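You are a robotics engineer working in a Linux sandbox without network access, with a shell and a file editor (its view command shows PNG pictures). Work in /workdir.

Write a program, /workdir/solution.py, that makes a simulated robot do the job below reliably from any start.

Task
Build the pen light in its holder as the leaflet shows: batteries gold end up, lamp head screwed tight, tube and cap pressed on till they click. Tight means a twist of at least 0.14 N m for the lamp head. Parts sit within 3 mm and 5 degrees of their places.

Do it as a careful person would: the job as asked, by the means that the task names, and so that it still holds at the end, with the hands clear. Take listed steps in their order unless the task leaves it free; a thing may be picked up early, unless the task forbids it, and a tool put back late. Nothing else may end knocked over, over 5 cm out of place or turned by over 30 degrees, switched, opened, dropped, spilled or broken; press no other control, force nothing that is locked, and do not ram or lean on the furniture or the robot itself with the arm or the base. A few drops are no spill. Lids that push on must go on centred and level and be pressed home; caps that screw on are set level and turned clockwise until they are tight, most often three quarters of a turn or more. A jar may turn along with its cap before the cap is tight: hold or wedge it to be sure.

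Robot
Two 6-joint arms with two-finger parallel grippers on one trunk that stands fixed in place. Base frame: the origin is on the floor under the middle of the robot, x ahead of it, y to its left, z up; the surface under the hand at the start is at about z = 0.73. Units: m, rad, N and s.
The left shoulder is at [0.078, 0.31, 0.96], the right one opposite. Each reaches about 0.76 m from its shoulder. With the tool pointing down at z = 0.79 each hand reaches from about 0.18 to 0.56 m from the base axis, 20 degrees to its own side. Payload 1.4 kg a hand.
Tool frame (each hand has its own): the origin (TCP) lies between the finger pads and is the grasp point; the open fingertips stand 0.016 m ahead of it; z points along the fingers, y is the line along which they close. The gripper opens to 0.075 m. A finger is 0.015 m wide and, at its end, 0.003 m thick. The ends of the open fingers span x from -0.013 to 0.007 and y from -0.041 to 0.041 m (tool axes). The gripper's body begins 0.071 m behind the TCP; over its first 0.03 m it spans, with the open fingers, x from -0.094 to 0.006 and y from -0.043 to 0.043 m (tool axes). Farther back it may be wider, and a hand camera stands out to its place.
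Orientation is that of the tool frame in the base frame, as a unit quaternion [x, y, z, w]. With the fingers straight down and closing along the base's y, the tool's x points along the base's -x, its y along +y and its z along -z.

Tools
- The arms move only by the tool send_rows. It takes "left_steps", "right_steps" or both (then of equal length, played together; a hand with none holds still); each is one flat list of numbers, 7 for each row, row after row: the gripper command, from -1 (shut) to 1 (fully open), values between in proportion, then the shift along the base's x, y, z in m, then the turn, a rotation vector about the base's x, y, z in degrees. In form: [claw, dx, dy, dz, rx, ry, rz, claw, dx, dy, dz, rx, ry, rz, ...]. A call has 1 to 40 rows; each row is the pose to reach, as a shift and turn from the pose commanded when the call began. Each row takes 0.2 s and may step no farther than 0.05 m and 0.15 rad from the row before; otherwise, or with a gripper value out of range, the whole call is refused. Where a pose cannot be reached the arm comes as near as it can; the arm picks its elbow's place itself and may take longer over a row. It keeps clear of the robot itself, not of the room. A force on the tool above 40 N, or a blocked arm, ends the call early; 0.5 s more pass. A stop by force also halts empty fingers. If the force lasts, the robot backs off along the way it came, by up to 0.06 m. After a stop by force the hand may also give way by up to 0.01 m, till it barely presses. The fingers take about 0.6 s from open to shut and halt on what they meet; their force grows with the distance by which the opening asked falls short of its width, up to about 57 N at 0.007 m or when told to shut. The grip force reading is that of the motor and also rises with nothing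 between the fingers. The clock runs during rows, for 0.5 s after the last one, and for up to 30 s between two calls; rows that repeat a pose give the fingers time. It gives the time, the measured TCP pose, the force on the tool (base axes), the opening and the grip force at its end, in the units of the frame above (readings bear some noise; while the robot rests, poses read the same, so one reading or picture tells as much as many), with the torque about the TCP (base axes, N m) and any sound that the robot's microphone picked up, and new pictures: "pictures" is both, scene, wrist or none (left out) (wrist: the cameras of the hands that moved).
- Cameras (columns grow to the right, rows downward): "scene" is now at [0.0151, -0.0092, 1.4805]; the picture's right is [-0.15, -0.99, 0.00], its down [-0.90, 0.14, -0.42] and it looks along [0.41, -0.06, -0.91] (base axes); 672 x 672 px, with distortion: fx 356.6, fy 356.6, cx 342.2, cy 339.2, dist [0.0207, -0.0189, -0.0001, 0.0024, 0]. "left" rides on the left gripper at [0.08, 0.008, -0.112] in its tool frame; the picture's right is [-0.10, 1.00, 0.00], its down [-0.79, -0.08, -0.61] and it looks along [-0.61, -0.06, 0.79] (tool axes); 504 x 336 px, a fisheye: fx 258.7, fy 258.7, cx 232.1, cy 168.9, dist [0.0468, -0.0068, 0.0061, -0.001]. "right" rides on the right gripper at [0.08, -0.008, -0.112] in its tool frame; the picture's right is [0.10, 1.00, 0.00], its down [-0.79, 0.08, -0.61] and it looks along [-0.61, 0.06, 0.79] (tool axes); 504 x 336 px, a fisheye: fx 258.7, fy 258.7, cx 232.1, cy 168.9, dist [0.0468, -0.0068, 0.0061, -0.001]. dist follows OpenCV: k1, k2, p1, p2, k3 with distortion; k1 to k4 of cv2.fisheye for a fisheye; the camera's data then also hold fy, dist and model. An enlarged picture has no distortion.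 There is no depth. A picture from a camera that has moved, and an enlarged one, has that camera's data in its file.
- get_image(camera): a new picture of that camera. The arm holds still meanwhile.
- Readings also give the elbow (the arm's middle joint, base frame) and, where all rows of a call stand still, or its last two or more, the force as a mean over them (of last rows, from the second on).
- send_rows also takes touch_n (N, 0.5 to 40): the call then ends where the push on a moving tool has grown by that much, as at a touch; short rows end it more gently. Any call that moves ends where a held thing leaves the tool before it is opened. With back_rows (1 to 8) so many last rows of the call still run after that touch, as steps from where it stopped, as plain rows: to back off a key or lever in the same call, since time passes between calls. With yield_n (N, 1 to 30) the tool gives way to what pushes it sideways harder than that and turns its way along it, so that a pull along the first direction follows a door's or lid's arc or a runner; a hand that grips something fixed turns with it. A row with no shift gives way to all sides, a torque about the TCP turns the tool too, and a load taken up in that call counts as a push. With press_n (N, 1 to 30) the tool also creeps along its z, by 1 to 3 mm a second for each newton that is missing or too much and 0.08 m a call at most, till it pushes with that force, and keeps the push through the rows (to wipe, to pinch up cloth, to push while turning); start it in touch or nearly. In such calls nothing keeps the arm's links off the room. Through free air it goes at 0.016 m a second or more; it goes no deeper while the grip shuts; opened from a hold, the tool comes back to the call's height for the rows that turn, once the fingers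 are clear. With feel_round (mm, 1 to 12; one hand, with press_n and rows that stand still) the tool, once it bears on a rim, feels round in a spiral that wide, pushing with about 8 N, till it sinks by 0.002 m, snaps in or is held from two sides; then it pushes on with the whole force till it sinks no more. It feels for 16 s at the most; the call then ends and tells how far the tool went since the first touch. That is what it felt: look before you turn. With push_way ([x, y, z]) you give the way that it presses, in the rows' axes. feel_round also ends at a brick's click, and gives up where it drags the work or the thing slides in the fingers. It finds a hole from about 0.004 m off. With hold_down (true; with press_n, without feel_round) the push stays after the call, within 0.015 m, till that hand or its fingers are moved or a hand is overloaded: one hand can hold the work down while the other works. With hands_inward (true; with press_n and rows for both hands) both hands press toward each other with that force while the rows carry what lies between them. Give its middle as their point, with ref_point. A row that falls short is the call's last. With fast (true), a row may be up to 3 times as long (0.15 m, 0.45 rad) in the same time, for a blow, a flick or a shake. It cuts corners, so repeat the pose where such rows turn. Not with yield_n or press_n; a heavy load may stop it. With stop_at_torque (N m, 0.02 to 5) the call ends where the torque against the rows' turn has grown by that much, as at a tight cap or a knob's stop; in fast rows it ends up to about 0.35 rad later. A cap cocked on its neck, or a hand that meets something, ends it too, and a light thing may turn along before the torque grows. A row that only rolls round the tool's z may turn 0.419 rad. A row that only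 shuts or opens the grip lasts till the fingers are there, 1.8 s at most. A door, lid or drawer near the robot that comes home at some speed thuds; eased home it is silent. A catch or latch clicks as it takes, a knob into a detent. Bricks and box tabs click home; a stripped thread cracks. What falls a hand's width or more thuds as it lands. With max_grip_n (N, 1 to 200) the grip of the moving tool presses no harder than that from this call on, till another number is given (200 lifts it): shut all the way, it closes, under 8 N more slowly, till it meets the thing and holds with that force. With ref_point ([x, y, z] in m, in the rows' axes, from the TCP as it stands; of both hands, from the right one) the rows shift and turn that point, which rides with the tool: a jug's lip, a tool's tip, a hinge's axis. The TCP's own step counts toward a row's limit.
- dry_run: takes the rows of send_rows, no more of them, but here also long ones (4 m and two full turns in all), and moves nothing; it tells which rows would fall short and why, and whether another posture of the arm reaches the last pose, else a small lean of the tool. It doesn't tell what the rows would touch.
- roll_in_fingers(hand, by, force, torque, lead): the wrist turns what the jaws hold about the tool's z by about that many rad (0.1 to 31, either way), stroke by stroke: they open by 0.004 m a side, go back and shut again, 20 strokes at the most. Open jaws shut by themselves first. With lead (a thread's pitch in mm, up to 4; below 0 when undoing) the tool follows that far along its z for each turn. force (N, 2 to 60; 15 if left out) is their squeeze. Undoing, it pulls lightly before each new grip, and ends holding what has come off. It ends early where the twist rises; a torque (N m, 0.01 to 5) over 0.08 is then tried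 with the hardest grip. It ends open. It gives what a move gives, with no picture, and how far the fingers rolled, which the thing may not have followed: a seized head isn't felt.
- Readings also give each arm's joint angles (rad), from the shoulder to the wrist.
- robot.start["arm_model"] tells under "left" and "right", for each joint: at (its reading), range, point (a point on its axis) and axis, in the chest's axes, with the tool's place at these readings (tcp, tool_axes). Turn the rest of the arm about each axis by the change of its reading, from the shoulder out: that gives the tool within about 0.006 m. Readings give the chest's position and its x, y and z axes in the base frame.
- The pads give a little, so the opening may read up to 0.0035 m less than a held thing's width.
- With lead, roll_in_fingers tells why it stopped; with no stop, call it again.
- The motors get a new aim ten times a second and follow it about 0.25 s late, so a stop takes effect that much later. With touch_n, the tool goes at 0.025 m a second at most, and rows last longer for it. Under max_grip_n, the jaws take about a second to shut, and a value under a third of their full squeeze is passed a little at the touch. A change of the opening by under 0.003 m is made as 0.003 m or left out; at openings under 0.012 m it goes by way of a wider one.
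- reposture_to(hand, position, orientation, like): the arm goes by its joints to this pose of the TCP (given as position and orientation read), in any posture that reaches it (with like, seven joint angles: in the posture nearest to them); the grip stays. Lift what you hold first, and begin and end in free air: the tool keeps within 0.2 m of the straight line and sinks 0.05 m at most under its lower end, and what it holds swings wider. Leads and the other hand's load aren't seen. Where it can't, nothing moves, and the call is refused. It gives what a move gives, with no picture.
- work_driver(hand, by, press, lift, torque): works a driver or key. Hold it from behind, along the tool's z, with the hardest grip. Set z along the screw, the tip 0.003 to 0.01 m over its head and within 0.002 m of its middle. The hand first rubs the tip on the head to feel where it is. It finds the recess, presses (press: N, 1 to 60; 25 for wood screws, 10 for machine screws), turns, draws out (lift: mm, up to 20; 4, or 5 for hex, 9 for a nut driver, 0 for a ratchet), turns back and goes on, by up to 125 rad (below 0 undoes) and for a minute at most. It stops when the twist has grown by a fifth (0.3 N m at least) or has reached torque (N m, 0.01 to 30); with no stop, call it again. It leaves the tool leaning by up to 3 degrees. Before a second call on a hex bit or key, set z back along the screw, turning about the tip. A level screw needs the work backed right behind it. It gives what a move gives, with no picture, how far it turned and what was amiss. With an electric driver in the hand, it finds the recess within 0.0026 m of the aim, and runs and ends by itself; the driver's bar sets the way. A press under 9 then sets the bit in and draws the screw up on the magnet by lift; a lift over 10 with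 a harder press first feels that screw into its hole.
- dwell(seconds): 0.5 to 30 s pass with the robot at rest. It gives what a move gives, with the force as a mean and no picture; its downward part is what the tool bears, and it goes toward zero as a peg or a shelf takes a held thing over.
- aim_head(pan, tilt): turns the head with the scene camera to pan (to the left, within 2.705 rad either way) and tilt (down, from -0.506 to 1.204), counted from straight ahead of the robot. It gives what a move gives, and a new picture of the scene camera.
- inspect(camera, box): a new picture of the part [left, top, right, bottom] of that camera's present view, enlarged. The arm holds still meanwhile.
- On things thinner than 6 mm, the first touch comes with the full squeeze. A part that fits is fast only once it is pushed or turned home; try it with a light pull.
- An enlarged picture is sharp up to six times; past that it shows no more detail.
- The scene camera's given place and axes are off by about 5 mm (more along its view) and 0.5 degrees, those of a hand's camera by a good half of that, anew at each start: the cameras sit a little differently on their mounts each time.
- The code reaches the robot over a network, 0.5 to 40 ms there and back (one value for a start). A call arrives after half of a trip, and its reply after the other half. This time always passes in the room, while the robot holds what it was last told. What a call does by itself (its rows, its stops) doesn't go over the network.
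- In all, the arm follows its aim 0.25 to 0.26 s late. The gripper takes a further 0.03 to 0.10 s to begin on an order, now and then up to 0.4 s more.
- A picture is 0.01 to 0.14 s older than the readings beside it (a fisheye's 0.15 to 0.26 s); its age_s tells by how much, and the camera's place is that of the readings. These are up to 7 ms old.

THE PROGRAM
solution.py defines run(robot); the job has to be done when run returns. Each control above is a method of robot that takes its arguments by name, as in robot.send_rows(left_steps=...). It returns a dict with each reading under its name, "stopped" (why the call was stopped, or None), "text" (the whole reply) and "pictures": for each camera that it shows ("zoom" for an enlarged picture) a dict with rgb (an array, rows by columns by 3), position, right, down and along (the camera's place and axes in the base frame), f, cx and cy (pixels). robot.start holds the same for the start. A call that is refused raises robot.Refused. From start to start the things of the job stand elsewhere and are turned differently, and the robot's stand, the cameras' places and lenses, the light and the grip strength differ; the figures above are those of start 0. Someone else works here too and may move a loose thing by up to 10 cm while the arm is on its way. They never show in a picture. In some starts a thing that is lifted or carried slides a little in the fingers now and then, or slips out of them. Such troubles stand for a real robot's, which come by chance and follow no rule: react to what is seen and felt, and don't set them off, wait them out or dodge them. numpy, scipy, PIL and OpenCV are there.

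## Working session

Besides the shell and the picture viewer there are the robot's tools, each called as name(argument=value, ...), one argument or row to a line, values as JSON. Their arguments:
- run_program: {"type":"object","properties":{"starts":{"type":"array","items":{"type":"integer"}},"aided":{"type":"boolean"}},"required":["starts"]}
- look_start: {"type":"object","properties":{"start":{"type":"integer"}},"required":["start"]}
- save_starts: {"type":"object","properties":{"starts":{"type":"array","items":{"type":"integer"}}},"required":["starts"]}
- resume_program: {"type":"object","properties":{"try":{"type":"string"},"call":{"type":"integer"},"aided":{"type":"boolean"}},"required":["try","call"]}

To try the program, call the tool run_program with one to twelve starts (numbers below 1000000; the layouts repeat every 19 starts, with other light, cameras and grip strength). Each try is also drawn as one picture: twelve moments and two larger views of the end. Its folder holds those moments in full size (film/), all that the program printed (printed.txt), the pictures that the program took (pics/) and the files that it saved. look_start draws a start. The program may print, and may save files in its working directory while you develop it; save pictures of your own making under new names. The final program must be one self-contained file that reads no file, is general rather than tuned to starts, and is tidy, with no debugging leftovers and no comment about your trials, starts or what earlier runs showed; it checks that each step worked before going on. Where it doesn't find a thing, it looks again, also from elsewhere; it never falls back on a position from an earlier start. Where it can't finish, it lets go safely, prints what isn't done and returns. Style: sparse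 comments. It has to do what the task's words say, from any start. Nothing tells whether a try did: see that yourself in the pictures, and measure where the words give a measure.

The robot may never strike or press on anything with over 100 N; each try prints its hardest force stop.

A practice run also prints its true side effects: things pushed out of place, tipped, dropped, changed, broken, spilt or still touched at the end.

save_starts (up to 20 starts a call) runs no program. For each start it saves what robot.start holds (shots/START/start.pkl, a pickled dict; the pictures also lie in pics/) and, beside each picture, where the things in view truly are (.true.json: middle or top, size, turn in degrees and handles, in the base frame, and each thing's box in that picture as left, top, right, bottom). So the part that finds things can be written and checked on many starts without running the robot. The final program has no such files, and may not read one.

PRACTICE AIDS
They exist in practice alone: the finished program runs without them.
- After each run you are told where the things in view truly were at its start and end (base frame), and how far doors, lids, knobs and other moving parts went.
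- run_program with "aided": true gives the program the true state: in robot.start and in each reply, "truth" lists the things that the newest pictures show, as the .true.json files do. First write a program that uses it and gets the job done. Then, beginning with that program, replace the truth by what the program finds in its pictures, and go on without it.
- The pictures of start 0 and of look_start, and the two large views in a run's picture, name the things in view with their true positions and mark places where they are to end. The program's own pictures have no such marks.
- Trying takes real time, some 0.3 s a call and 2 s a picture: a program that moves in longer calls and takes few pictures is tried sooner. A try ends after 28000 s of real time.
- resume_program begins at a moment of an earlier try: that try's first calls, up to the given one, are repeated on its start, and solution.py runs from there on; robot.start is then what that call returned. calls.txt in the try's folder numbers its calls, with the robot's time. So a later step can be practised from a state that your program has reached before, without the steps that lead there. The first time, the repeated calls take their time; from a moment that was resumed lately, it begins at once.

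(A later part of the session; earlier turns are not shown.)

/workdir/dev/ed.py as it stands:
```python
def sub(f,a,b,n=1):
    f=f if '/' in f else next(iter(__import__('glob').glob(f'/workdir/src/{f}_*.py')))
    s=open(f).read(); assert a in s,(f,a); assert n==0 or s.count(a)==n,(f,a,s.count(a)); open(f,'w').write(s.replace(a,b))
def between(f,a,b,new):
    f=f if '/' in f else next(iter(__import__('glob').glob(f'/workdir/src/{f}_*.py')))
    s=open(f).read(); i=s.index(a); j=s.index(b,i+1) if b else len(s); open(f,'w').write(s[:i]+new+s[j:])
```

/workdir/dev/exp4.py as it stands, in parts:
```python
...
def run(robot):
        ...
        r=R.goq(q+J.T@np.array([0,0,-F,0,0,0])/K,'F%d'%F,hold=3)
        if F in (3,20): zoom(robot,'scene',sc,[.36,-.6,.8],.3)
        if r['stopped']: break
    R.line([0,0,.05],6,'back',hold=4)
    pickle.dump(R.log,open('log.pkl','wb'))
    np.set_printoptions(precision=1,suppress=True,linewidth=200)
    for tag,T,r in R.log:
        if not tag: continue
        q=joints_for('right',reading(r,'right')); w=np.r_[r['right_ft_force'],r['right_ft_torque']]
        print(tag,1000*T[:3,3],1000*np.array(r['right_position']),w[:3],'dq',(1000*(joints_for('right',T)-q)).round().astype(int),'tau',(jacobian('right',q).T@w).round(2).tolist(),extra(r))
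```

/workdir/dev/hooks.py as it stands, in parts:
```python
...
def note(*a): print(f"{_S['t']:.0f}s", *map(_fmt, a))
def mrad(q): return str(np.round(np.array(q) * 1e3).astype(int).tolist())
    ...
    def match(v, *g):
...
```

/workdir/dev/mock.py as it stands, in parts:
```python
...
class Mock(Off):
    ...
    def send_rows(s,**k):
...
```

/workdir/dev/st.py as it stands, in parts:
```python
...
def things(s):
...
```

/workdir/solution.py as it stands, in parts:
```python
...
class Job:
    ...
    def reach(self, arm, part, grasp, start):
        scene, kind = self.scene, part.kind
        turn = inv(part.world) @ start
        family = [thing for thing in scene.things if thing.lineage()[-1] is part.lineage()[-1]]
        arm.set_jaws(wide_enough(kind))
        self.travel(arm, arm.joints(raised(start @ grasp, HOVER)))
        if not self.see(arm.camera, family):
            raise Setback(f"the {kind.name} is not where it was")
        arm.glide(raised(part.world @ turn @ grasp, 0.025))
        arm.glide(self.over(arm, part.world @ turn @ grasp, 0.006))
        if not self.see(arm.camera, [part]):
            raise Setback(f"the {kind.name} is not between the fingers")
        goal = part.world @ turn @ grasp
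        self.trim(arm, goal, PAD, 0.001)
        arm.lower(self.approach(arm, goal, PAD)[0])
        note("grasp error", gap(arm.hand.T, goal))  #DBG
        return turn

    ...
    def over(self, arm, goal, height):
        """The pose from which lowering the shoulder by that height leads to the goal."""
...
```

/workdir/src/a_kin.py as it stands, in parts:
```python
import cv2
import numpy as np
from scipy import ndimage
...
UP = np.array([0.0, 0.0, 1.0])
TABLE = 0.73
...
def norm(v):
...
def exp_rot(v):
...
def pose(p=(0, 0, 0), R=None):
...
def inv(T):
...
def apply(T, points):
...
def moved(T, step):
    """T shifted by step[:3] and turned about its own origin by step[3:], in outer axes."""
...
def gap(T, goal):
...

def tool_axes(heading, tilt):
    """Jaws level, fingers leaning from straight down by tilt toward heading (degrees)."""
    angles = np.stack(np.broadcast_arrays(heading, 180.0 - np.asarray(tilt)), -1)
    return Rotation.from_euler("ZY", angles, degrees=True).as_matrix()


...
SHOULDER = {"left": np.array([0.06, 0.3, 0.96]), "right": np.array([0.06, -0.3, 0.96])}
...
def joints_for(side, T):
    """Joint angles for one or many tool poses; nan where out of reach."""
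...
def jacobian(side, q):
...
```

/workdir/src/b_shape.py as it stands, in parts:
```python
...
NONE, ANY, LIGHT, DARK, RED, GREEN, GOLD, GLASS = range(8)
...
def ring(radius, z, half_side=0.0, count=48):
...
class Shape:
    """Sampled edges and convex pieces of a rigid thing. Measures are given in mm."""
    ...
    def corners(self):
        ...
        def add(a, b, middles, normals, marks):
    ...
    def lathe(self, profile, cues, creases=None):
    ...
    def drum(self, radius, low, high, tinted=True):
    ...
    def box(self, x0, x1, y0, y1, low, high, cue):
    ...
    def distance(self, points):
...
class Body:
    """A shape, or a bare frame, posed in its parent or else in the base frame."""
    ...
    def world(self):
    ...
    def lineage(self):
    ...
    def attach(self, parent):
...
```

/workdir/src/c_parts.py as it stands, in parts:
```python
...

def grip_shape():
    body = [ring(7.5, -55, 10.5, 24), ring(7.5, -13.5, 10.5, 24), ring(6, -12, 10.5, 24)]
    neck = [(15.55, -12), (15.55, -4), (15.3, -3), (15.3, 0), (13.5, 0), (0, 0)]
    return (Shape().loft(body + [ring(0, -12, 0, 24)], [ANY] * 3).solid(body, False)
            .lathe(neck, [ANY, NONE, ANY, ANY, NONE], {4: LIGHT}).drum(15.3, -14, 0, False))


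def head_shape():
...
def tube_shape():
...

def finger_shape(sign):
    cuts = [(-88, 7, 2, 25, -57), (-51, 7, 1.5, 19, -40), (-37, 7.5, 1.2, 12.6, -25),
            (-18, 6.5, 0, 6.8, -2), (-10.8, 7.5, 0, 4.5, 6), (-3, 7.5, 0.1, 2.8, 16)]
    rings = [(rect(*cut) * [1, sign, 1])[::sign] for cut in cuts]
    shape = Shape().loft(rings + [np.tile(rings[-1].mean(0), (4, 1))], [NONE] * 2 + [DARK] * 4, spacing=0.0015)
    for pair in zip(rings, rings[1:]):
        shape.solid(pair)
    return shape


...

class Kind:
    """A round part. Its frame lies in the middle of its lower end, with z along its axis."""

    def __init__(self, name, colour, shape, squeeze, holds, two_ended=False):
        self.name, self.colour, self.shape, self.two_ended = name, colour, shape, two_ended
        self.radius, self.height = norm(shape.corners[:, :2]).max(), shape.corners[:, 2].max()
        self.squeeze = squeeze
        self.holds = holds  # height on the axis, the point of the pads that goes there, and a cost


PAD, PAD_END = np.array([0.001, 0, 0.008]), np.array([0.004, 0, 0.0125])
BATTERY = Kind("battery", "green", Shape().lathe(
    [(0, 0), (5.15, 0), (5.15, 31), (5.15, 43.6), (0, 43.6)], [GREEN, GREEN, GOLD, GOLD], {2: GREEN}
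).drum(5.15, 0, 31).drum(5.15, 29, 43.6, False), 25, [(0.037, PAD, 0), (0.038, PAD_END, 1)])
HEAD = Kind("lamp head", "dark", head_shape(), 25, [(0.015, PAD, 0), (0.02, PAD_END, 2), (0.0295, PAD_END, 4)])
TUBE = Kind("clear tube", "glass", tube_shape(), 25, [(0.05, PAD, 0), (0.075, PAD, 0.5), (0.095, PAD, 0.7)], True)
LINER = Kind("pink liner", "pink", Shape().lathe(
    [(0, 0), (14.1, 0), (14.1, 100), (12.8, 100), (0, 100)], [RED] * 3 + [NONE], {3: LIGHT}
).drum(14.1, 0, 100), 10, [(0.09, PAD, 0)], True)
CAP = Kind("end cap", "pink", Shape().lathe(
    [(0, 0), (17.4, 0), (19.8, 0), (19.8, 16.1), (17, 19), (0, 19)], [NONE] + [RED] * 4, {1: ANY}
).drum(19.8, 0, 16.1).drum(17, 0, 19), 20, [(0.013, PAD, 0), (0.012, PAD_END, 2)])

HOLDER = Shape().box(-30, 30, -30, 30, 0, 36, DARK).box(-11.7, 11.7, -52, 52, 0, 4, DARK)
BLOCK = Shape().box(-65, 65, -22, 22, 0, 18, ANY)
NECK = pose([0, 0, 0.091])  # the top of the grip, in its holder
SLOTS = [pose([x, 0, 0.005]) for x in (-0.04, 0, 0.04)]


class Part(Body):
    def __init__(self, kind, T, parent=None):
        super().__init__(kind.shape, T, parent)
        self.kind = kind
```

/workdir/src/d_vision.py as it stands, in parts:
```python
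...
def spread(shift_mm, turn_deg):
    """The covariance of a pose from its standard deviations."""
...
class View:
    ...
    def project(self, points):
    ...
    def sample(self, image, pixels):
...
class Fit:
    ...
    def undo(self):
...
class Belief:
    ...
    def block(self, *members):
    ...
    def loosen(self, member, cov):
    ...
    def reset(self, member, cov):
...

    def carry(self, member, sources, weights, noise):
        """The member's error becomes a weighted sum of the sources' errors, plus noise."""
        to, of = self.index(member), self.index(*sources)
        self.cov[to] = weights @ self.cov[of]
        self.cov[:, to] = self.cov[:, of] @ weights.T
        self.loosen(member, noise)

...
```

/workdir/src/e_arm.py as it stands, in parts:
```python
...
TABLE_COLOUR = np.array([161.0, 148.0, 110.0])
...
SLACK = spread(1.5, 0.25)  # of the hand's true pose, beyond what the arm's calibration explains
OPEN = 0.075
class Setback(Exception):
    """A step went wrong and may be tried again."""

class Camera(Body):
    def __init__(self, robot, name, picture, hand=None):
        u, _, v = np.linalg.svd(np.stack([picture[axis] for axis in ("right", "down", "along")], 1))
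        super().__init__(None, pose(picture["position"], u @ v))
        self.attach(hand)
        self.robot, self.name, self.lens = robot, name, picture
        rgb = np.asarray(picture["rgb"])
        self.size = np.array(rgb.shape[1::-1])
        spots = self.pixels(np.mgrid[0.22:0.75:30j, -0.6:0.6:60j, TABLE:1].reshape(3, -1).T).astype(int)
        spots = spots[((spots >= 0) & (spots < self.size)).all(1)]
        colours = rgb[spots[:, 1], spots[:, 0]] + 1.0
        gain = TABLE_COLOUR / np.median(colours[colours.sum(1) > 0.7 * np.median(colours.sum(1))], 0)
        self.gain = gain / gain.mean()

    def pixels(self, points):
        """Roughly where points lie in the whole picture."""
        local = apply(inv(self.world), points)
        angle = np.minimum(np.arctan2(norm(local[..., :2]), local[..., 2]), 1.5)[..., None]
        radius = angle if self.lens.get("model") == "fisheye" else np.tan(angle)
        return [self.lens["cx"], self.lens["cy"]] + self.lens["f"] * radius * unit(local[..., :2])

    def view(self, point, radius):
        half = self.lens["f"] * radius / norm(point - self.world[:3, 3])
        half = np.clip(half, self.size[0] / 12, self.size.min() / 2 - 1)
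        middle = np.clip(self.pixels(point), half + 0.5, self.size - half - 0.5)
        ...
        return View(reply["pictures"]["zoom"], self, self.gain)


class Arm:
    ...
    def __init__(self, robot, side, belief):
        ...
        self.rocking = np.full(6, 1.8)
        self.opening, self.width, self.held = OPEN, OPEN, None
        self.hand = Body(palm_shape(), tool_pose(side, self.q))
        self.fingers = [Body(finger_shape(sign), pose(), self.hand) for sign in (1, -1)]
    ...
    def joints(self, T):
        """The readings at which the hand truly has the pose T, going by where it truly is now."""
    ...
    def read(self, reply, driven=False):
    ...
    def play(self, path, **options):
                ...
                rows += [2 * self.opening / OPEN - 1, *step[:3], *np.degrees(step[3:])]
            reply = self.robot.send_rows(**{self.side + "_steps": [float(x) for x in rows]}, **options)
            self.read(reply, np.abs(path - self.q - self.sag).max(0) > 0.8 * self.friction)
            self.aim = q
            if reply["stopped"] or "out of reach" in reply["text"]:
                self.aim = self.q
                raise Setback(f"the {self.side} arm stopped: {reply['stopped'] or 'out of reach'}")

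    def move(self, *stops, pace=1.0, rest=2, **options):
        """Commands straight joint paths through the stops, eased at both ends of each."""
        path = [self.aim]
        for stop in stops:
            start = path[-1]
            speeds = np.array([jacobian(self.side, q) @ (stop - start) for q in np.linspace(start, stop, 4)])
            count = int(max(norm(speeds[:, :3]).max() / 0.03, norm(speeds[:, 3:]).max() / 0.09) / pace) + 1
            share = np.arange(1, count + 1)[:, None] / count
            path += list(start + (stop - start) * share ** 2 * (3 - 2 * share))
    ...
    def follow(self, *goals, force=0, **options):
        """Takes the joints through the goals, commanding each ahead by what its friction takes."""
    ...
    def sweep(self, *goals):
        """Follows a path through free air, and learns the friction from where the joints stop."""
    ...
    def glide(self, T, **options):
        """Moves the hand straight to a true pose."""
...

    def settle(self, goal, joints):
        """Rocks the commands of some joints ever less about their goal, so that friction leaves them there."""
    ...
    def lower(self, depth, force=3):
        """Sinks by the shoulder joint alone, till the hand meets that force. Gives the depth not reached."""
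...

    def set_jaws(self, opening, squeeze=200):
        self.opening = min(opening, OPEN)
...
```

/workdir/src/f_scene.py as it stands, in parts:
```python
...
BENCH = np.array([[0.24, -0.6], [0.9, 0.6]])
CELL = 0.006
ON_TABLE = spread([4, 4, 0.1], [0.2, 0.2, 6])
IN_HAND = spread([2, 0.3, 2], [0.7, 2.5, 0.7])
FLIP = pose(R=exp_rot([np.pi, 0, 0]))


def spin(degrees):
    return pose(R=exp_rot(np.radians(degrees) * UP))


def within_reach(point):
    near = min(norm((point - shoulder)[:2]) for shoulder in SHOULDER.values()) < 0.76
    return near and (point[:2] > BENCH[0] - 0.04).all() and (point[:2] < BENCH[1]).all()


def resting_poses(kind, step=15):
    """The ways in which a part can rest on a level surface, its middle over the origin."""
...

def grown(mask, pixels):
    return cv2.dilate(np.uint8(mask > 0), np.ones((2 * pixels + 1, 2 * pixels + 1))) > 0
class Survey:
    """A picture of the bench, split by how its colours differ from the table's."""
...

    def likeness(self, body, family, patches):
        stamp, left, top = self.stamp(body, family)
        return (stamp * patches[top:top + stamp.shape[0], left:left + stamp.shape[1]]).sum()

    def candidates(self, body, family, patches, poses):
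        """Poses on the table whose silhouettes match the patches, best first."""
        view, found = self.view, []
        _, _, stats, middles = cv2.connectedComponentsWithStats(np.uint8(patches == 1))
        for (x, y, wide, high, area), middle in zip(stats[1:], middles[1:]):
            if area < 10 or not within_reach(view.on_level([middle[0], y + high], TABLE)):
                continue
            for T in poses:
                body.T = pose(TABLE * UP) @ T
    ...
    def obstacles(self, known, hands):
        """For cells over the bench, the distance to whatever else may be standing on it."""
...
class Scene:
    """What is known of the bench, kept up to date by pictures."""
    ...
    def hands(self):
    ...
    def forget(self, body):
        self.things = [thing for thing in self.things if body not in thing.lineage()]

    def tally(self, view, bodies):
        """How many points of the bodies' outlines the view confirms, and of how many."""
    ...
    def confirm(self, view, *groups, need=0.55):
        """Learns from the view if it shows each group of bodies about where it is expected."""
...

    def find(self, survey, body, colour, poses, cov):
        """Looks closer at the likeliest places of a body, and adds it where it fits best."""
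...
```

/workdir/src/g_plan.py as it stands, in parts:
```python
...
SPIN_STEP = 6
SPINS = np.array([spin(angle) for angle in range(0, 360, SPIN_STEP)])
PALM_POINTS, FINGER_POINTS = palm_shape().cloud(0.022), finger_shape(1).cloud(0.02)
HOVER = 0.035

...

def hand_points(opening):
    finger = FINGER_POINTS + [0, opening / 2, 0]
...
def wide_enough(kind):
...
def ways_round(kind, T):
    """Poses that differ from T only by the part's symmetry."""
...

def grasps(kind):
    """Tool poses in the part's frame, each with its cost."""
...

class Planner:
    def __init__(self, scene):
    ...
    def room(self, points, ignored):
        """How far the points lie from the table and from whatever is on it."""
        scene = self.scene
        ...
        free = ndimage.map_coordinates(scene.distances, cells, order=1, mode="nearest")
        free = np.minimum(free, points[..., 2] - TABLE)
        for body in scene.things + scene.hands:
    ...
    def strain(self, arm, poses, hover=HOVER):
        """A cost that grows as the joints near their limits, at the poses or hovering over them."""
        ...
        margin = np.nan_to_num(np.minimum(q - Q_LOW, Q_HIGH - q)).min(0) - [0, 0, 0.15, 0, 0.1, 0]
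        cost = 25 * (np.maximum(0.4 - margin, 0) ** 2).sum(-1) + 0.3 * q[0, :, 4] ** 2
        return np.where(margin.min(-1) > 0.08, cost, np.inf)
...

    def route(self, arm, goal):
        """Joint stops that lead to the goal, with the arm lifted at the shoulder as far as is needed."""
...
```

View /workdir/tmp/a.png

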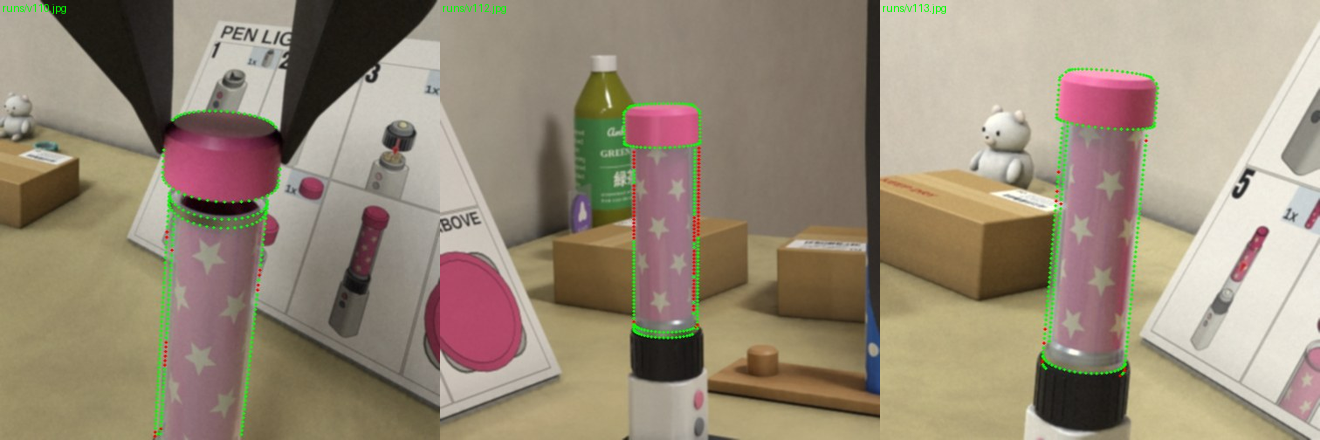

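```bash
cd /workdir && cp -r src tmp/src_v1 && cat > tmp/e.py <<'E'
exec(open('dev/ed.py').read())
sub('a','import cv2\n','from collections import namedtuple\nfrom contextlib import suppress\nfrom functools import lru_cache\n\nimport cv2\n')
sub('a','''def tool_axes(''','''def spin(degrees):
    return pose(R=exp_rot(np.radians(degrees) * UP))


def raised(T, height):
    return pose(height * UP) @ T


def tool_axes(''')
between('c','class Kind:',None,'''class Kind:
    """A kind of thing. Its frame lies in the middle of its lower end, with z along its axis.

    rests: the tilts at which it can lie on a table, each with the turn after which it looks the same.
    holds: heights on its axis, each with the point of the tool that may go there and a cost."""

    def __init__(self, name, colour, shape, rests, holds=(), squeeze=25):
        self.name, self.colour, self.shape = name, colour, shape
        self.rests, self.holds, self.squeeze = rests, holds, squeeze
        self.radius, self.height = norm(shape.corners[:, :2]).max(), shape.corners[:, 2].max()
        self.two_ended = rests.get(90) == 180

    def resting_poses(self, step):
        """How it can rest on a level surface, its middle over the origin."""
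        for tilt, period in self.rests.items():
            R = exp_rot([0, np.radians(tilt), 0])
            T = pose([-R[0, 2] * self.height / 2, 0, -(self.shape.corners @ R[2]).min()], R)
            yield from (spin(angle - period / 2) @ T for angle in range(0, period or 1, step))


PAD, PAD_END, PAD_TIP = np.array([[0.001, 0, 0.008], [0.004, 0, 0.0125], [0.001, 0, 0.019]])
HOLDER = Kind("holder", "dark", holder_shape(), {0: 180})
GRIP = Kind("grip", None, grip_shape(), {})
BLOCK = Kind("battery block", "block", Shape().box(-65, 65, -22, 22, 0, 18, ANY), {0: 180})
BATTERY = Kind("battery", "green", battery_shape(), {0: 0, 90: 360, 180: 0},
               [(0.037, PAD, 0), (0.038, PAD_END, 1)])
HEAD = Kind("lamp head", "dark", head_shape(), {0: 0, 90: 360, 161: 360},
            [(0.015, PAD, 0), (0.02, PAD_END, 2), (0.0285, PAD_END, 4), (0.0285, PAD_TIP, 12)])
TUBE = Kind("clear tube", "glass", tube_shape(), {0: 0, 90: 180},
            [(0.05, PAD, 0), (0.075, PAD, 0.5), (0.095, PAD, 0.7)])
LINER = Kind("pink liner", "pink", liner_shape(), {0: 0, 90: 180}, [(0.09, PAD, 0)], squeeze=10)
CAP = Kind("end cap", "pink", cap_shape(), {0: 0, 90: 360, 180: 0},
           [(0.013, PAD, 0), (0.012, PAD_END, 2), (0.006, PAD, 3), (0.014, PAD_TIP, 12)], squeeze=20)

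NECK = pose([0, 0, 0.091])  # the top of the grip, in its holder
SLOTS = [pose([x, 0, 0.005]) for x in (-0.04, 0, 0.04)]
CHAMBERS = [spin(angle) @ pose([0.0075, 0, 0]) for angle in (0, 120, 240)]


class Part(Body):
    def __init__(self, kind, T, parent=None):
        super().__init__(kind.shape, T, parent)
        self.kind = kind
''')
sub('c','def grip_shape():','''def holder_shape():
    return Shape().box(-30, 30, -30, 30, 0, 36, DARK).box(-11.7, 11.7, -52, 52, 0, 4, DARK)


def battery_shape():
    profile = [(0, 0), (5.15, 0), (5.15, 31), (5.15, 43.6), (0, 43.6)]
    shape = Shape().lathe(profile, [GREEN, GREEN, GOLD, GOLD], {2: GREEN})
    return shape.drum(5.15, 0, 31).drum(5.15, 29, 43.6, False)


def grip_shape():''')
sub('c','def finger_shape(','''def liner_shape():
    profile = [(0, 0), (14.1, 0), (14.1, 100), (12.8, 100), (0, 100)]
    return Shape().lathe(profile, [RED] * 3 + [NONE], {3: LIGHT}).drum(14.1, 0, 100)


def cap_shape():
    profile = [(0, 0), (17.4, 0), (19.8, 0), (19.8, 16.1), (17, 19), (0, 19)]
    return Shape().lathe(profile, [NONE] + [RED] * 4, {1: ANY}).drum(19.8, 0, 16.1).drum(17, 0, 19)


def finger_shape(''')

# ---- arm
sub('e','''        self.opening, self.width, self.held = OPEN, OPEN, None
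''','''        self.opening, self.width, self.held, self.snapped = OPEN, OPEN, None, False
''')
between('e','            reply = self.robot.send_rows(','    def move(','''            try:
                reply = self.robot.send_rows(**{self.side + "_steps": [float(x) for x in rows]}, **options)
            except self.robot.Refused as refusal:
                raise Setback(f"a move was refused: {refusal}") from refusal
            self.read(reply, np.abs(path - self.q - self.sag).max(0) > 0.8 * self.friction)
            self.snapped |= "snap" in reply["text"] or "click" in reply["text"]
            stop = reply["stopped"] or "out of reach" * ("out of reach" in reply["text"])
            self.aim = self.q if stop else q
            if self.held and ("left the tool" in stop or self.width < 0.003):
                name, self.held = self.held.kind.name, None
                raise Setback(f"the {name} slipped out of the fingers")
            if stop:
                raise (Resistance if "torque" in stop else Setback)(f"the {self.side} arm: {stop}")

''')
sub('e','''class Camera(Body):''','''class Resistance(Setback):
    """A turn ended at its torque limit."""


class Camera(Body):''')
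sub('e','''    def settle(self''','''    def over(self, goal, height):
        """The pose from which lowering the shoulder by that height leads to the goal."""
        twist = jacobian(self.side, self.joints(goal) + self.offset)[:, 1]
        return moved(goal, twist * height / twist[2])

    def trim(self, goal, tip, within):
        """Aims a point of the tool from just over its goal, so that lowering the shoulder takes it there.

        True if there was nothing to correct."""
        for count in range(4):
            here = apply(self.hand.T, tip)
            way, rates = apply(goal, tip) - here, self.rates(here)
            level = (np.eye(3) - np.outer(rates[:, 1] / rates[2, 1], UP))[:2]
            miss, effects = level @ way, level @ rates[:, 3:5]
            askew = norm(gap(self.hand.T, self.over(goal, -way[2]))[3:5])
            note("  miss", miss, "above", -way[2], "lean", round(np.degrees(askew), 1) + .1)  #DBG
            if norm(miss) < within and askew < 0.04 and 0.001 < -way[2] < 0.016:
                return count == 0
            change = np.linalg.solve(effects, miss)
            if askew + norm(change) < 0.04 and 0.003 < rates[2, 3:5] @ change - way[2] < 0.015:
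                needed = norm((effects * change).T) > 0.45 * within
                self.settle(self.q + [0, 0, 0, *change, 0], np.array([3, 4])[needed])
            else:
                if not 0.004 < (self.q - self.joints(goal))[1] * rates[2, 1] < 0.014:
                    self.glide(self.over(goal, 0.009))
                self.settle(self.joints(goal), [0, 2, 3, 4, 5])
        return False

    def turn(self, centre, degrees, step, **options):
        """Turns the hand about an upright axis."""
        angles = np.linspace(0, degrees, int(abs(degrees) / step) + 2)[1:]
        self.follow(*(self.joints(pose(centre) @ spin(angle) @ pose(-centre) @ self.hand.T) for angle in angles),
                    **options)

    def settle(self''')
sub('e','''    def set_jaws(''','''    def relax(self):
        self.move(self.q + self.sag, pace=0.5)

    def set_jaws(''')

# ---- scene
between('f','FLIP = pose(','def within_reach','''IN_HOLDER = spread([0.7, 0.7, 0.1], [0.5, 0.5, 1])


''')
between('f','def resting_poses','def grown','')
sub('f','''CELL = 0.006''','''BENCH_MIDDLE = np.array([0.5, 0, TABLE])
CELL = 0.006''')
sub('f','''                 "wood":''','''                 "gold": blue - red < -0.3,
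                 "wood":''')
between('f','    def likeness','    def candidates','''    def likeness(self, body, family, patches):
        stamp, left, top = self.stamp(body, family)
        return (stamp * patches[top:top + stamp.shape[0], left:left + stamp.shape[1]]).sum()

    def share(self, colour, points):
        """How many of the points show the colour, from 0 to 1."""
        return self.view.sample(np.uint8(self.masks[colour]), self.view.project(points[None])).mean()

''')
sub('f','def candidates(self, body, family, patches, poses):','def candidates(self, body, family, patches):')
sub('f','for T in poses:','for T in body.kind.resting_poses(10):')
sub('f','''    def tally(''','''    def family(self, body):
        return [thing for thing in self.things if body in thing.lineage()]

    def loose(self, kind):
        """A thing of that kind that isn't built in, or None."""
        return next((thing for thing in self.things
                     if thing.kind is kind and (not thing.parent or thing.parent.shape is BLOCK.shape)), None)

    def tally(''')
between('f','    def find(self',None,'''    def close_up(self, camera, bodies, margin=0.025):
        points = np.concatenate([apply(body.world, body.shape.corners) for body in bodies])
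        middle = (points.min(0) + points.max(0)) / 2
        return camera.view(middle, norm(points - middle).max() + margin)

    def see(self, camera, *groups, need=0.55):
        return self.confirm(self.close_up(camera, sum(groups, [])), *groups, need=need)

    def find(self, survey, kind):
        """Looks closer at the likeliest places of a thing, and adds it where it fits best."""
        known = self.things + self.hands
        body = self.add(Part(kind, pose()), ON_TABLE)
        family = [self.add(Part(GRIP, NECK, body), IN_HOLDER)] if kind is HOLDER else []
        candidates = survey.candidates(body, family, survey.patches(kind.colour, known))
        for _ in range(4):
            if not candidates:
                break
            middles = np.array([Body(body.shape, T).middle for T in candidates])
            near = norm(middles - middles[0]) < 0.04
            close = Survey(survey.view.camera.view(middles[0], 0.16), survey.table)
            patches, tried = close.patches(kind.colour, known), []
            for k in np.flatnonzero(near)[:12]:
                body.T = candidates[k]
                fit = self.match(close.view, [body] + family)
                seen, count = self.tally(close.view, [body] + family)
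                tried.append((k, 2 * seen - count, count, close.likeness(body, family, patches), body.T[2, 2]))
                fit.undo()
            ks, edges, counts, likeness, upright = np.transpose(tried)
            best = np.argmax(edges / counts.max() + 2 * likeness + 0.15 * upright)
            body.T = candidates[int(ks[best])]
            if likeness[best] > 0.4 and self.confirm(close.view, [body] + family):
                for slot in SLOTS * (kind is BLOCK):
                    if close.share("green", apply(body.T @ slot, ring(0.002, 0.022))) > 0.5:
                        self.add(Part(BATTERY, slot, body), spread([0.4, 0.4, 0.1], 1.5))
                note("found", kind.name, body.middle, round(np.degrees(np.arccos(np.clip(body.T[2, 2], -1, 1)))), len(self.family(body)))  #DBG
                return
            candidates = [T for T, done in zip(candidates, near) if not done]
        self.forget(body)

    def search(self, survey):
        """Looks for whatever isn't accounted for."""
        for kind in (LINER, HOLDER, BLOCK, HEAD, TUBE, CAP, BATTERY):
            if sum(thing.kind is kind for thing in self.things) < (len(CHAMBERS) if kind is BATTERY else 1):
                self.find(survey, kind)

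    def take_stock(self):
        """Looks over the bench, and finds anew what is no longer where it was."""
        survey = Survey(self.camera.view(BENCH_MIDDLE, 0.56))
        for thing in [thing for thing in self.things if not thing.parent and thing.kind is not HOLDER]:
            family = self.family(thing)
            others = [other for other in self.things + self.hands if other not in family]
            if survey.likeness(thing, family[1:], survey.patches(thing.kind.colour, others)) < 0.3:
                self.forget(thing)
        self.search(survey)
        self.distances = survey.obstacles(self.things, self.hands)

    def seated(self, kind, base, T):
        """Adds the part of that kind if it is seen on the base, near the pose T."""
        stack = base.lineage()
        self.belief.loosen(stack[-2], IN_HOLDER)
        if kind is BATTERY:
            view = self.close_up(self.camera, stack)
            part = self.add(Part(kind, T, base), spread(0.5, 1))
            self.confirm(view, stack)
            note("gold", [round(Survey(view, TABLE_COLOUR).share("gold", apply(base.world @ raised(c, -.04), ring(0.0035, kind.height))), 2) for c in CHAMBERS])  #DBG
            there = Survey(view, TABLE_COLOUR).share("gold", apply(part.world, ring(0.0035, kind.height))) > 0.6
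        else:
            part = self.add(Part(kind, T, base), spread([1, 1, 4], [2, 2, 0]))
            cameras = [arm.camera for arm in self.arms] + [self.camera]
            there = sum(self.see(camera, stack, [part], need=0.5) for camera in cameras) >= 2
        note("seated", there, part.T[:3, 3], part.T[:2, 2] / 1000 * 57.3)  #DBG
        if not there:
            self.forget(part)
        return part if there else None
''')
sub('f','''        self.things = [thing for thing in self.things if body not in thing.lineage()]
''','''        for thing in self.family(body):
            self.things.remove(thing)
            self.belief.drop(thing)
''')
sub('d','''    def carry(self, member''','''    def drop(self, member):
        others = [other for other in self.members if other is not member]
        self.cov, self.members = self.block(*others), others

    def carry(self, member''')

# ---- planner
between('g','HOVER = 0.035','def hand_points','''FLIP = pose(R=exp_rot([np.pi, 0, 0]))
HOVER = 0.035

# start and goal are the part's poses, grasp is the tool's pose in the part's frame.
Plan = namedtuple("Plan", "cost arm grasp start goal", defaults=(np.inf, None, None, None, None))


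''')
between('g','def grasps(kind)','class Planner','''@lru_cache
def grasps(kind):
    """Tool poses in the part's frame, each with its cost."""
    options = [(pose(height * UP - R @ pad, R), cost)
               for height, pad, cost in kind.holds for R in tool_axes(0, np.arange(-180, 180, 4))]
    return [(grasp, cost) for grasp, cost in options if kind.shape.distance(apply(grasp, PALM_POINTS)).min() > 0.01]


''')
sub('g','points[..., 2] - TABLE)','points[..., 2] - TABLE + 0.003)')
sub('g','''"""How far the points lie from the table and from whatever is on it."""''','''"""How far the points lie from whatever is on the table, or from just under its top."""''')
between('g','    def carry(self','    def route','''    def carry(self, part, start, goals, hover=HOVER, sweep=0, care=1.0):
        """The best way to bring a part to one of the goals, and to turn it clockwise there by sweep degrees.

        care tells how much a firm hold counts, and a view of the part's lower end."""
        starts, options = ways_round(part.kind, start), []
        for arm in self.scene.arms:
            holds, costs = map(np.array, zip(*grasps(part.kind)))
            ends = np.array([inv(grasp @ arm.camera.T)[:3, 3] for grasp in holds])
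            costs = care * (costs + 15 * np.clip(-np.arctan2(ends[:, 1], ends[:, 2]) - 0.5, 0, 0.4))
            least = (costs + self.strain(arm, starts @ holds[:, None]).min(1)
                     + self.strain(arm, goals @ holds[:, None], hover).min(1))
            options += zip(least, costs, [arm] * len(holds), holds)
        best = Plan()
        for least, cost, arm, grasp in sorted(options, key=lambda option: option[0]):
            if least >= best.cost:
                break
            taking, leaving = self.costs(arm, starts @ grasp, part), self.costs(arm, goals @ grasp, part, hover)
            leaving = np.max([np.roll(leaving, k) for k in range(sweep // SPIN_STEP + 1)], 0)
            cost += taking.min() + leaving.min()
            if cost < best.cost:
                best = Plan(cost, arm, grasp, starts[taking.argmin()], goals[leaving.argmin()])
        return best

    def berths(self, part):
        """Poses in which the part can be left on a free spot of the table, each with a cost."""
        grid = np.mgrid[0.32:0.58:0.04, -0.4:0.41:0.04, TABLE:1].reshape(3, -1).T
        rings = np.array([ring(radius, 0.012, count=24) for radius in np.arange(0, 0.11, 0.015)])
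        free = self.room(grid[:, None, None] + rings, [part] + self.scene.hands).min(2) > 0.014
        sizes, spots = 0.015 * np.logical_and.accumulate(free, 1).sum(1), []
        for k in np.argsort(0.05 * norm(np.abs(grid) - [0.42, 0.2, TABLE]) - sizes):
            if sizes[k] > part.radius + 0.01 and all(norm(grid[k] - spot) > 0.11 for spot in spots):
                spots.append(grid[k])
        return [(pose(spot) @ T, 0.25 * T[2, 2] ** 2 * part.kind.height / part.kind.radius)
                for spot in spots[:6] for T in part.kind.resting_poses(30)]

    def detour(self, part, goals, hover):
        """The best way to lay the part where it can be taken better. The cost includes the way on from there."""
        onward = [(cost + min(self.carry(part, T, goals[::2], hover).cost, 40), T) for T, cost in self.berths(part)]
        best = Plan()
        for cost, T in sorted(onward, key=lambda option: option[0]):
            if cost < best.cost:
                plan = self.carry(part, part.world, ways_round(part.kind, T), care=0.3)
                if cost + plan.cost < best.cost:
                    best = plan._replace(cost=cost + plan.cost)
        return best

    def berth_for_held(self, arm):
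        part, best = arm.held, (np.inf, None)
        for T, cost in self.berths(part):
            goals = ways_round(part.kind, T)
            costs = cost + self.costs(arm, raised(goals, 0.004) @ inv(part.T), part)
            if costs.min() < best[0]:
                best = costs.min(), goals[costs.argmin()]
        if best[1] is None:
            raise Setback(f"there is no room to put the {part.kind.name} down")
        return best[1]

''')
sub('g','0.3 * q[0, :, 4] ** 2','0.3 * q[0, ..., 4] ** 2')
E
python3 tmp/e.py
cat > src/h_job.py <<'E'


# ---------------------------------------------------------------- handling parts

class Handler:
    """Takes parts, sets them in and puts them down."""

    def __init__(self, scene):
        self.scene, self.planner = scene, Planner(scene)

    def lookout(self, arm, ahead=0.29, aside=0.385, tilt=45):
        """Joints at which the hand's camera faces the holder; by default, from out of the way."""
        holder = self.scene.loose(HOLDER)
        place = np.array([ahead, np.sign(SHOULDER[arm.side][1]) * aside, 0.99])
        way = (holder.middle if holder else BENCH_MIDDLE) - place
        return joints_for(arm.side, pose(place, tool_axes(np.degrees(np.arctan2(way[1], way[0])), tilt))) - arm.offset

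    def travel(self, arm, goal):
        stops = self.planner.route(arm, goal)
        arm.sweep(*(q for q, before in zip(stops, [arm.q] + stops) if (q != before).any()))

    def prepare(self):
        """Clears the view, and calibrates each hand's camera on its fingers and each arm on the bench."""
        scene = self.scene
        for arm in scene.arms:
            scene.confirm(arm.camera.view(apply(arm.hand.T, [0, 0, -0.015]), 0.07), arm.fingers, need=0.3)
            arm.move(self.lookout(arm))
        holder = self.locate(HOLDER)
        for arm in scene.arms:
            scene.confirm(arm.camera.view(holder.middle, 0.2), list(scene.things))
        return holder

    def locate(self, kind):
        """A loose thing of that kind, looked for from other places too if need be."""
        scene = self.scene
        scene.take_stock()
        for arm, aside in [(arm, aside) for aside in (0.24, 0.42) for arm in scene.arms]:
            if not scene.loose(kind):
                self.travel(arm, self.lookout(arm, 0.42, aside, 10))
                scene.search(Survey(arm.camera.view(apply(arm.camera.world, UP), 1)))
                self.travel(arm, self.lookout(arm))
        if not scene.loose(kind):
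            raise Setback(f"no {kind.name} is to be seen")
        return scene.loose(kind)

    def reach(self, part, plan):
        """Brings the open fingers round the part. Gives the pose that the hand was aimed at."""
        scene, arm = self.scene, plan.arm
        grasp = inv(part.world) @ plan.start @ plan.grasp
        arm.set_jaws(wide_enough(part.kind))
        self.travel(arm, arm.joints(raised(part.world @ grasp, HOVER)))
        landmarks = scene.family(part.parent) if part.kind is BATTERY and part.parent else part.lineage()[:2]
        if not scene.see(arm.camera, landmarks):
            raise Setback(f"the {part.kind.name} is not where it was")
        arm.glide(raised(part.world @ grasp, 0.025))
        arm.glide(arm.over(part.world @ grasp, 0.007))
        if not scene.see(arm.camera, [part]):
            raise Setback(f"the {part.kind.name} is not between the fingers")
        goal = part.world @ grasp
        arm.trim(goal, PAD, 0.0012)
        arm.lower(apply(arm.hand.T, PAD)[2] - apply(goal, PAD)[2])
        note("grasp error", gap(arm.hand.T, goal))  #DBG
        return goal

    def take(self, part, plan):
        scene, arm = self.scene, plan.arm
        goal = self.reach(part, plan)
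        arm.set_jaws(0, part.kind.squeeze)
        note("width", arm.width)  #DBG
        if not part.kind.radius < arm.width < 2 * part.kind.radius + 0.003:
            raise Setback(f"the fingers missed the {part.kind.name}")
        in_hand = inv(plan.grasp)
        part.T = moved(in_hand, gap(in_hand, inv(arm.hand.T) @ goal @ in_hand) * [1, 0, 1, 0, 1, 0])
        part.parent, arm.held, arm.snapped = arm.hand, part, False
        scene.belief.reset(part, IN_HAND)
        arm.glide(raised(arm.hand.T, HOVER))
        self.check_hold(arm)
        note("in hand", gap(in_hand, part.T))  #DBG

    def check_hold(self, arm):
        scene, part = self.scene, arm.held
        view = scene.close_up(arm.camera, [part], 0.02)
        for doubt in (0.25, 25):
            scene.belief.loosen(part, doubt * IN_HAND)
            if scene.confirm(view, [part]):
                return
        raise Setback(f"the {part.kind.name} has shifted in the fingers")

    def put_down(self, arm, T):
        part = arm.held
        self.travel(arm, arm.joints(raised(T @ inv(part.T), HOVER)))
        with suppress(Setback):
            self.check_hold(arm)
        goal = T @ inv(part.T)
        arm.glide(arm.over(goal, 0.009))
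        arm.trim(goal, PAD, 0.005)
        arm.lower(arm.hand.T[2, 3] - goal[2, 3] + 0.002, force=1.5)
        arm.held = None
        part.attach(None)

    def withdraw(self):
        """Puts down what is still held, lets go, and takes the hands out of the way."""
        for arm in self.scene.arms:
            if arm.held:
                self.lift(arm)
            if arm.held:
                self.put_down(arm, self.planner.berth_for_held(arm))
            if arm.opening == 0:
                arm.relax()
                arm.set_jaws(arm.width + 0.021)
            if norm(arm.q - self.lookout(arm)) > 0.3:
                self.lift(arm)
                self.travel(arm, self.lookout(arm))

    def lift(self, arm):
        with suppress(Setback):
            arm.glide(raised(arm.hand.T, HOVER))

    def fetch(self, part, seat):
        """Takes the part in a hold that suits the seat, if need be by way of the table. Gives the plan."""
        scene, hover = self.scene, seat.depth + 0.025
        for count in range(4):
            goals = raised(seat.base.world @ seat.mouth, -seat.depth) @ SPINS
            plan = self.planner.carry(part, part.world, goals, hover)
            bother = 3 * (count + 1)
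            detour = self.planner.detour(part, goals, hover) if plan.cost > bother + 1 else Plan()
            note("PLAN", part.kind.name, *[f"{p.arm.side} {p.cost:.1f} {np.degrees(np.arctan2(p.grasp[0, 2], -p.grasp[2, 2])):.0f} {mrad(p.goal[:3, 3])}" if p.arm else "-" for p in (plan, detour)])  #DBG
            if detour.cost + bother >= plan.cost:
                break
            self.take(part, detour)
            self.put_down(detour.arm, detour.goal)
            self.withdraw()
            scene.forget(part)
            part, plan = self.locate(part.kind), Plan()
        if not plan.arm:
            raise Setback(f"the {part.kind.name} can't be reached")
        self.take(part, plan)
        return plan

    def watch(self, arm, base, mouth):
        """Looks at the held part and its base from both hands. Gives the part's pose at the mouth."""
        scene, part = self.scene, arm.held
        cameras = sorted((each.camera for each in scene.arms), key=lambda camera: camera is not arm.camera)
        views = [camera.view(apply(base.world, mouth[:3, 3]), 0.055 + part.kind.height / 2) for camera in cameras]
        for _ in range(2):
            if sum(scene.confirm(view, [part], base.lineage()[:2]) for view in views):
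                return inv(base.world @ mouth) @ part.world
            self.check_hold(arm)
        raise Setback(f"the {base.kind.name} is not seen under the {part.kind.name}")

    def set_in(self, part, seat):
        """Fetches the part and sets it into its seat. Gives the arm, its fingers still shut, and the part."""
        scene, base = self.scene, seat.base
        plan = self.fetch(part, seat)
        arm, part = plan.arm, plan.arm.held
        centred = pose(seat.mouth[:3, 3], base.world[:3, :3].T @ plan.goal[:3, :3])
        for shift in [np.zeros(3), np.zeros(3), *ring(0.0007, 0, count=3)]:
            mouth = moved(centred, shift)
            self.travel(arm, arm.joints(arm.over(base.world @ mouth @ inv(part.T), 0.025)))
            scene.belief.loosen(part, IN_HAND / 4)
            for within in np.linspace(0.0004, 0.0008, 7):
                self.watch(arm, base, mouth)
                if arm.trim(base.world @ mouth @ inv(part.T), part.T[:3, 3], within):
                    break
            arm.lower((part.world - base.world @ mouth)[2, 3] + 0.005, force=2)
            depth = self.depth_in(arm, base, mouth)
            if ENTERED < depth < seat.depth - 0.009:
                arm.glide(base.world @ raised(mouth, -seat.depth) @ inv(part.T))
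                depth = self.depth_in(arm, base, mouth)
            if depth > max(ENTERED, seat.depth - 0.009):
                arm.held = None
                part.attach(base)
                return arm, part
            arm.glide(raised(arm.hand.T, max(depth, 0) + 0.015))
        raise Setback(f"the {part.kind.name} doesn't go in")

    def depth_in(self, arm, base, mouth):
        """How deep the held part is seen to be in the mouth; 0 if it is beside it."""
        belief = self.scene.belief
        belief.loosen(arm.hand, SLACK)
        belief.loosen(arm.held, IN_HAND / 4)
        belief.loosen(base.lineage()[-2], IN_HOLDER)
        T = self.watch(arm, base, mouth)
        crossing = T[:3, 3] - T[:3, 2] * T[2, 3] / T[2, 2]
        note("depth", -T[2, 3], crossing, T[:2, 2] / 1000 * 57.3)  #DBG
        return -T[2, 3] * (norm(crossing) < 0.004)


# ---------------------------------------------------------------- the job

# mouth: the part's pose in its base as it starts in; depth: how far in the hand sets it; home: how far in it ends.
Seat = namedtuple("Seat", "base mouth depth home")
ENTERED = 0.003
STROKE, THREAD_PITCH = 78, 0.002
RUNNING_TORQUE, TIGHT_TORQUE = 0.15, 0.24


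def twist(arm, centre, degrees, step, squeeze, limit):
    """Turns clockwise, bearing down lightly. True if the torque has grown by the limit."""
    arm.set_jaws(0, squeeze)
    try:
        arm.turn(centre, -degrees, step, force=3, stop_at_torque=limit)
        return arm.reply[arm.side + "_ft_torque"][2] > limit + 0.03
    except Resistance:
        return True
    finally:
        note("twist", squeeze, arm.reply[arm.side + "_ft_torque"][2] + 1e-3 and f"{arm.reply[arm.side + '_ft_torque'][2]:.2f}", arm.width, apply(arm.hand.T, PAD) - centre)  #DBG
        arm.relax()


def screw(handler, seat, part, arm):
    if arm:
        handler.withdraw()
    axis = seat.base.world @ seat.mouth
    home = raised(axis, -seat.home)
    part.T = raised(seat.mouth, min(part.T[2, 3], -seat.depth))
    handler.scene.belief.reset(part, spread([0.5, 0.5, 2], [1, 1, 0]))
    plan = handler.planner.carry(part, home, home @ SPINS, sweep=STROKE)
    if not plan.arm:
        raise Setback(f"there is no room to turn the {part.kind.name}")
    arm, centre = plan.arm, axis[:3, 3]
    start = handler.reach(part, plan._replace(start=part.world @ inv(home) @ plan.goal))
    for _ in range(18):
        if twist(arm, centre, STROKE, 2.5, 20, RUNNING_TORQUE):
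            arm.set_jaws(wide_enough(part.kind))
            arm.turn(centre, np.degrees(gap(arm.hand.T, start)[5]) / 2, 4)
            if twist(arm, centre, 15, 0.5, 45, TIGHT_TORQUE):
                return
        sink = np.clip(part.T[2, 3] + seat.home, 0, THREAD_PITCH * STROKE / 360)
        part.T, start = raised(part.T, -sink), raised(start, -sink)
        arm.set_jaws(wide_enough(part.kind))
        arm.turn(centre, np.degrees(gap(arm.hand.T, start)[5]) + 3, 4)
        arm.glide(start)
    raise Setback(f"the {part.kind.name} doesn't come tight")


def press(handler, seat, part, arm):
    if not arm:
        plan = handler.planner.carry(part, part.world, part.world @ SPINS)
        if not plan.arm:
            raise Setback(f"there is no room to press the {part.kind.name}")
        handler.reach(part, plan._replace(start=plan.goal))
        arm, plan.arm.snapped = plan.arm, False
    arm.set_jaws(0, 40)
    end = part.world[:3, 3]
    way = max(part.T[2, 3] - seat.mouth[2, 3] + seat.home, 0)
    start = arm.q + arm.sag
    start[1] += arm.friction[1] - way / arm.rates(end)[2, 1]
    lean = 1.12 * arm.lean(arm.q, apply(inv(arm.hand.T), end), 1)  # the links give a little too
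    try:
        for force in range(3, 37, 3):
            arm.move(start + force * lean, pace=0.5)
            note("pressed", force, apply(arm.hand.T, PAD) - end, arm.reply[arm.side + "_ft_force"])  #DBG
            if arm.snapped:
                return
        raise Setback(f"the {part.kind.name} doesn't click")
    finally:
        arm.move(start, pace=0.5)


def install(handler, kind, seat, fasten=None):
    """Sets a part in and fastens it. After a setback it goes on from what is seen."""
    scene, home = handler.scene, raised(seat.mouth, -seat.home)
    built, part, fast = scene.family(seat.base.lineage()[-1]), None, not fasten
    for _ in range(7):
        try:
            arm = None
            if not part or part.T[2, 3] > seat.mouth[2, 3] - ENTERED:
                arm, part = handler.set_in(part or handler.locate(kind), seat)
            if fasten:
                fasten(handler, seat, part, arm)
            part.T, fast = home, True
        except Setback as setback:
            print(f"Looking again: {setback}.")
        with suppress(Setback):
            handler.withdraw()
        handler.withdraw()
        handled = [thing for thing in scene.things if thing.kind is kind and thing not in built]
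        lifted = any(thing.parent and thing.parent.shape is not BLOCK.shape for thing in handled)
        for thing in handled:
            scene.forget(thing.parent if thing.parent and thing.parent.shape is BLOCK.shape else thing)
        part = scene.seated(kind, seat.base, home) if lifted else None
        if part and fast and norm(gap(home, part.T)[:3]) < 0.003 and part.T[2, 2] > np.cos(np.radians(5)):
            part.T = home
            scene.belief.reset(part, spread(0.3, [0.4, 0.4, 0]))
            return part
    raise Setback(f"the {kind.name} could not be fitted")


def run(robot):
    handler = Handler(Scene(robot))
    to_do = [BATTERY] * len(CHAMBERS) + [HEAD, TUBE, LINER, CAP]

    def step(base, mouth, depth, home, fasten=None):
        part = install(handler, to_do[0], Seat(base, mouth, depth, home), fasten)
        to_do.pop(0)
        return part

    try:
        grip = handler.scene.family(handler.prepare())[1]
        for chamber in CHAMBERS:
            step(grip, chamber, 0.019, 0.04)
        head = step(grip, pose(), 0.006, 0.012, screw)
        tube = step(head, pose(0.0315 * UP), 0.007, 0.008, press)
        step(tube, pose(TUBE.height * UP), 0.07, 0.104)
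        step(tube, pose(TUBE.height * UP), 0.011, 0.0125, press)
        print("The pen light is built.")
    except Setback as setback:
        with suppress(Setback):
            handler.withdraw()
        print(f"Stopped: {setback}. Not fitted: {', '.join(kind.name for kind in to_do)}.")
E
cat dev/off.py; cat dev/plan_test.py
```

```text
# offline robot made from saved scene zooms
import glob,pickle,time,sys
for f in sorted(glob.glob('/workdir/src/*.py'))+['/workdir/dev/vis.py']: exec(compile(open(f).read(),f,'exec'))
np.set_printoptions(precision=1,suppress=True,linewidth=200)
U=np.array([1e3,1e3,1e3,57.3,57.3,57.3])
LAY=json.load(open('/workdir/dev/layouts.json'))
class Off:
    def __init__(s,n):
        s.start=pickle.load(open(f'shots/{n}/start.pkl','rb')); s.d=f'runs/013_start{n}/pics/'; s.z=[load_pic(f) for f in sorted(glob.glob(s.d+'*zoom.png'))[:4]]; s.raw=load_pic(s.d+'001_scene.png')
    def aim_head(s,**k): return {'pictures':{'scene':s.raw}}
    def inspect(s,camera,box):
        k=672/(box[2]-box[0]); f=s.raw['f']*k; c=(np.array([s.raw['cx'],s.raw['cy']])-box[:2])*k; out=np.zeros((672,672,3),np.uint8)
        for z in s.z[:1 if k<2 else 4]:
            a=f/z['f']; cv2.warpAffine(z['rgb'],np.array([[a,0,c[0]-a*z['cx']],[0,a,c[1]-a*z['cy']]]),(672,672),out,cv2.INTER_LINEAR,cv2.BORDER_TRANSPARENT)
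        return {'pictures':{'zoom':dict(rgb=out,f=f,cx=c[0],cy=c[1])}}
if __name__=='__main__':
  ims=[]
  for n in range(12):
    t=time.time(); S=Scene(Off(n)); S.arms=[]; sv=Survey(S.camera.view(np.array([.5,0,TABLE]),.56)); tr={x['name']:x for x in (LAY[str(n)] if isinstance(LAY,dict) else LAY[n])}; o=[]
    for nm,b,col,ps in [('pink liner',Part(LINER,pose()),'pink',resting_poses(LINER)),('holder',Body(HOLDER,pose()),'dark',[spin(a) for a in range(-90,90,10)]),('battery block',Body(BLOCK,pose()),'block',[spin(a) for a in range(0,180,10)])]+[(k.name,Part(k,pose()),k.colour,resting_poses(k)) for k in (HEAD,TUBE,CAP)]:
        if nm=='battery block': [S.add(Part(BATTERY,T,b),spread([.4,.4,.1],1.5)) for T in SLOTS]
        if nm=='holder': g=S.add(Body(grip_shape(),NECK,b),spread(.3,.5))
        ok=S.find(sv,b,col,ps,spread([4,4,.1],[.2,.2,6]))
        c=np.array(tr[nm]['centre']) if nm in tr else np.array(tr['peg block']['centre'])+[0,.23,.004]
        o.append(f"{nm[-5:]} {(b.middle-c)*1e3 if ok else None} {b.T[2,2]:.0f}")
    t1=time.time(); D=sv.obstacles(S.things,[]); print(n,*o,round(t1-t,1),round(time.time()-t1,1))
    ims.append(cv2.resize(cv2.applyColorMap(((D<0).sum(2)*8).clip(0,255).astype(np.uint8)[::-1,::-1],cv2.COLORMAP_JET)[...,::-1],None,fx=2.5,fy=2.5))
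  sheet(ims,'tmp/a.png',3)
exec(open('/workdir/dev/off.py').read().split("if __name__")[0])
def truth_scene(k):
    S=Scene(Off(0)); S.distances=np.ones((2,2,2)); tr={}
    for n in (k,k+19,k+38):
        for f in glob.glob(f'shots/{n}/pics/*.true.json'):
            j=json.load(open(f))
            for x in (j if isinstance(j,list) else j['things']): tr.setdefault(x['name'],x)
    for x in (LAY[str(k)] if isinstance(LAY,dict) else LAY[k]): tr.setdefault(x['name'],x)
    at=lambda nm: pose([*tr[nm]['centre'][:2],TABLE])
    H=S.add(Body(HOLDER,pose([0.045,.23,0])@at('blue liner')),spread(1,1)); G=S.add(Body(grip_shape(),NECK,H),spread(1,1))
    S.add(Part(LINER,at('blue liner')),spread(1,1))
    P={K.name:S.add(Part(K,at(K.name)@(spin(tr[K.name]['yaw'])@resting_poses(K)[1] if K is TUBE else pose())),spread(1,1)) for K in (HEAD,TUBE,LINER,CAP)}
    B=[]
    if 'battery block' in tr:
        b=S.add(Body(BLOCK,at('battery block')@spin(tr['battery block']['yaw'])),spread(1,1)); B=[S.add(Part(BATTERY,T,b),spread(1,1)) for T in SLOTS]
    for a,m in zip(S.arms,(1,-1)):
        a.hand.T=pose([.29,m*.385,.99],tool_axes(-m*52,45)); a.q=joints_for(a.side,a.hand.T)
    return S,G,B,P
if __name__=='__main__':
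  for k in range(19):
    S,G,B,P=truth_scene(k); pl=Planner(S); o=[]; t=time.time()
    for p,z,sw in [(b,-.025,0) for b in B[:1]]+[(P['lamp head'],-.012,60),(P['clear tube'],.011,0),(P['pink liner'],.047,0),(P['end cap'],.107,0)]:
        if p.kind is HEAD: [S.forget(b) for b in B]
        r=pl.carry(p,p.world,raised(G.world,z)@SPINS,sw)
        if r:
            c,a,g,s,e=r; o.append(f"{a.side[0]} {c:4.1f} t{np.degrees(np.arctan2(g[0,2],-g[2,2])):4.0f} h{apply(g,PAD)[2]*1e3:3.0f}")
        else: o.append('-'*17)
        p.T,p.parent=raised(G.world,z-(.027 if p.kind in(LINER,BATTERY) else 0)),None
    print(f'{k:2}',' | '.join(o),round(time.time()-t,1))
```

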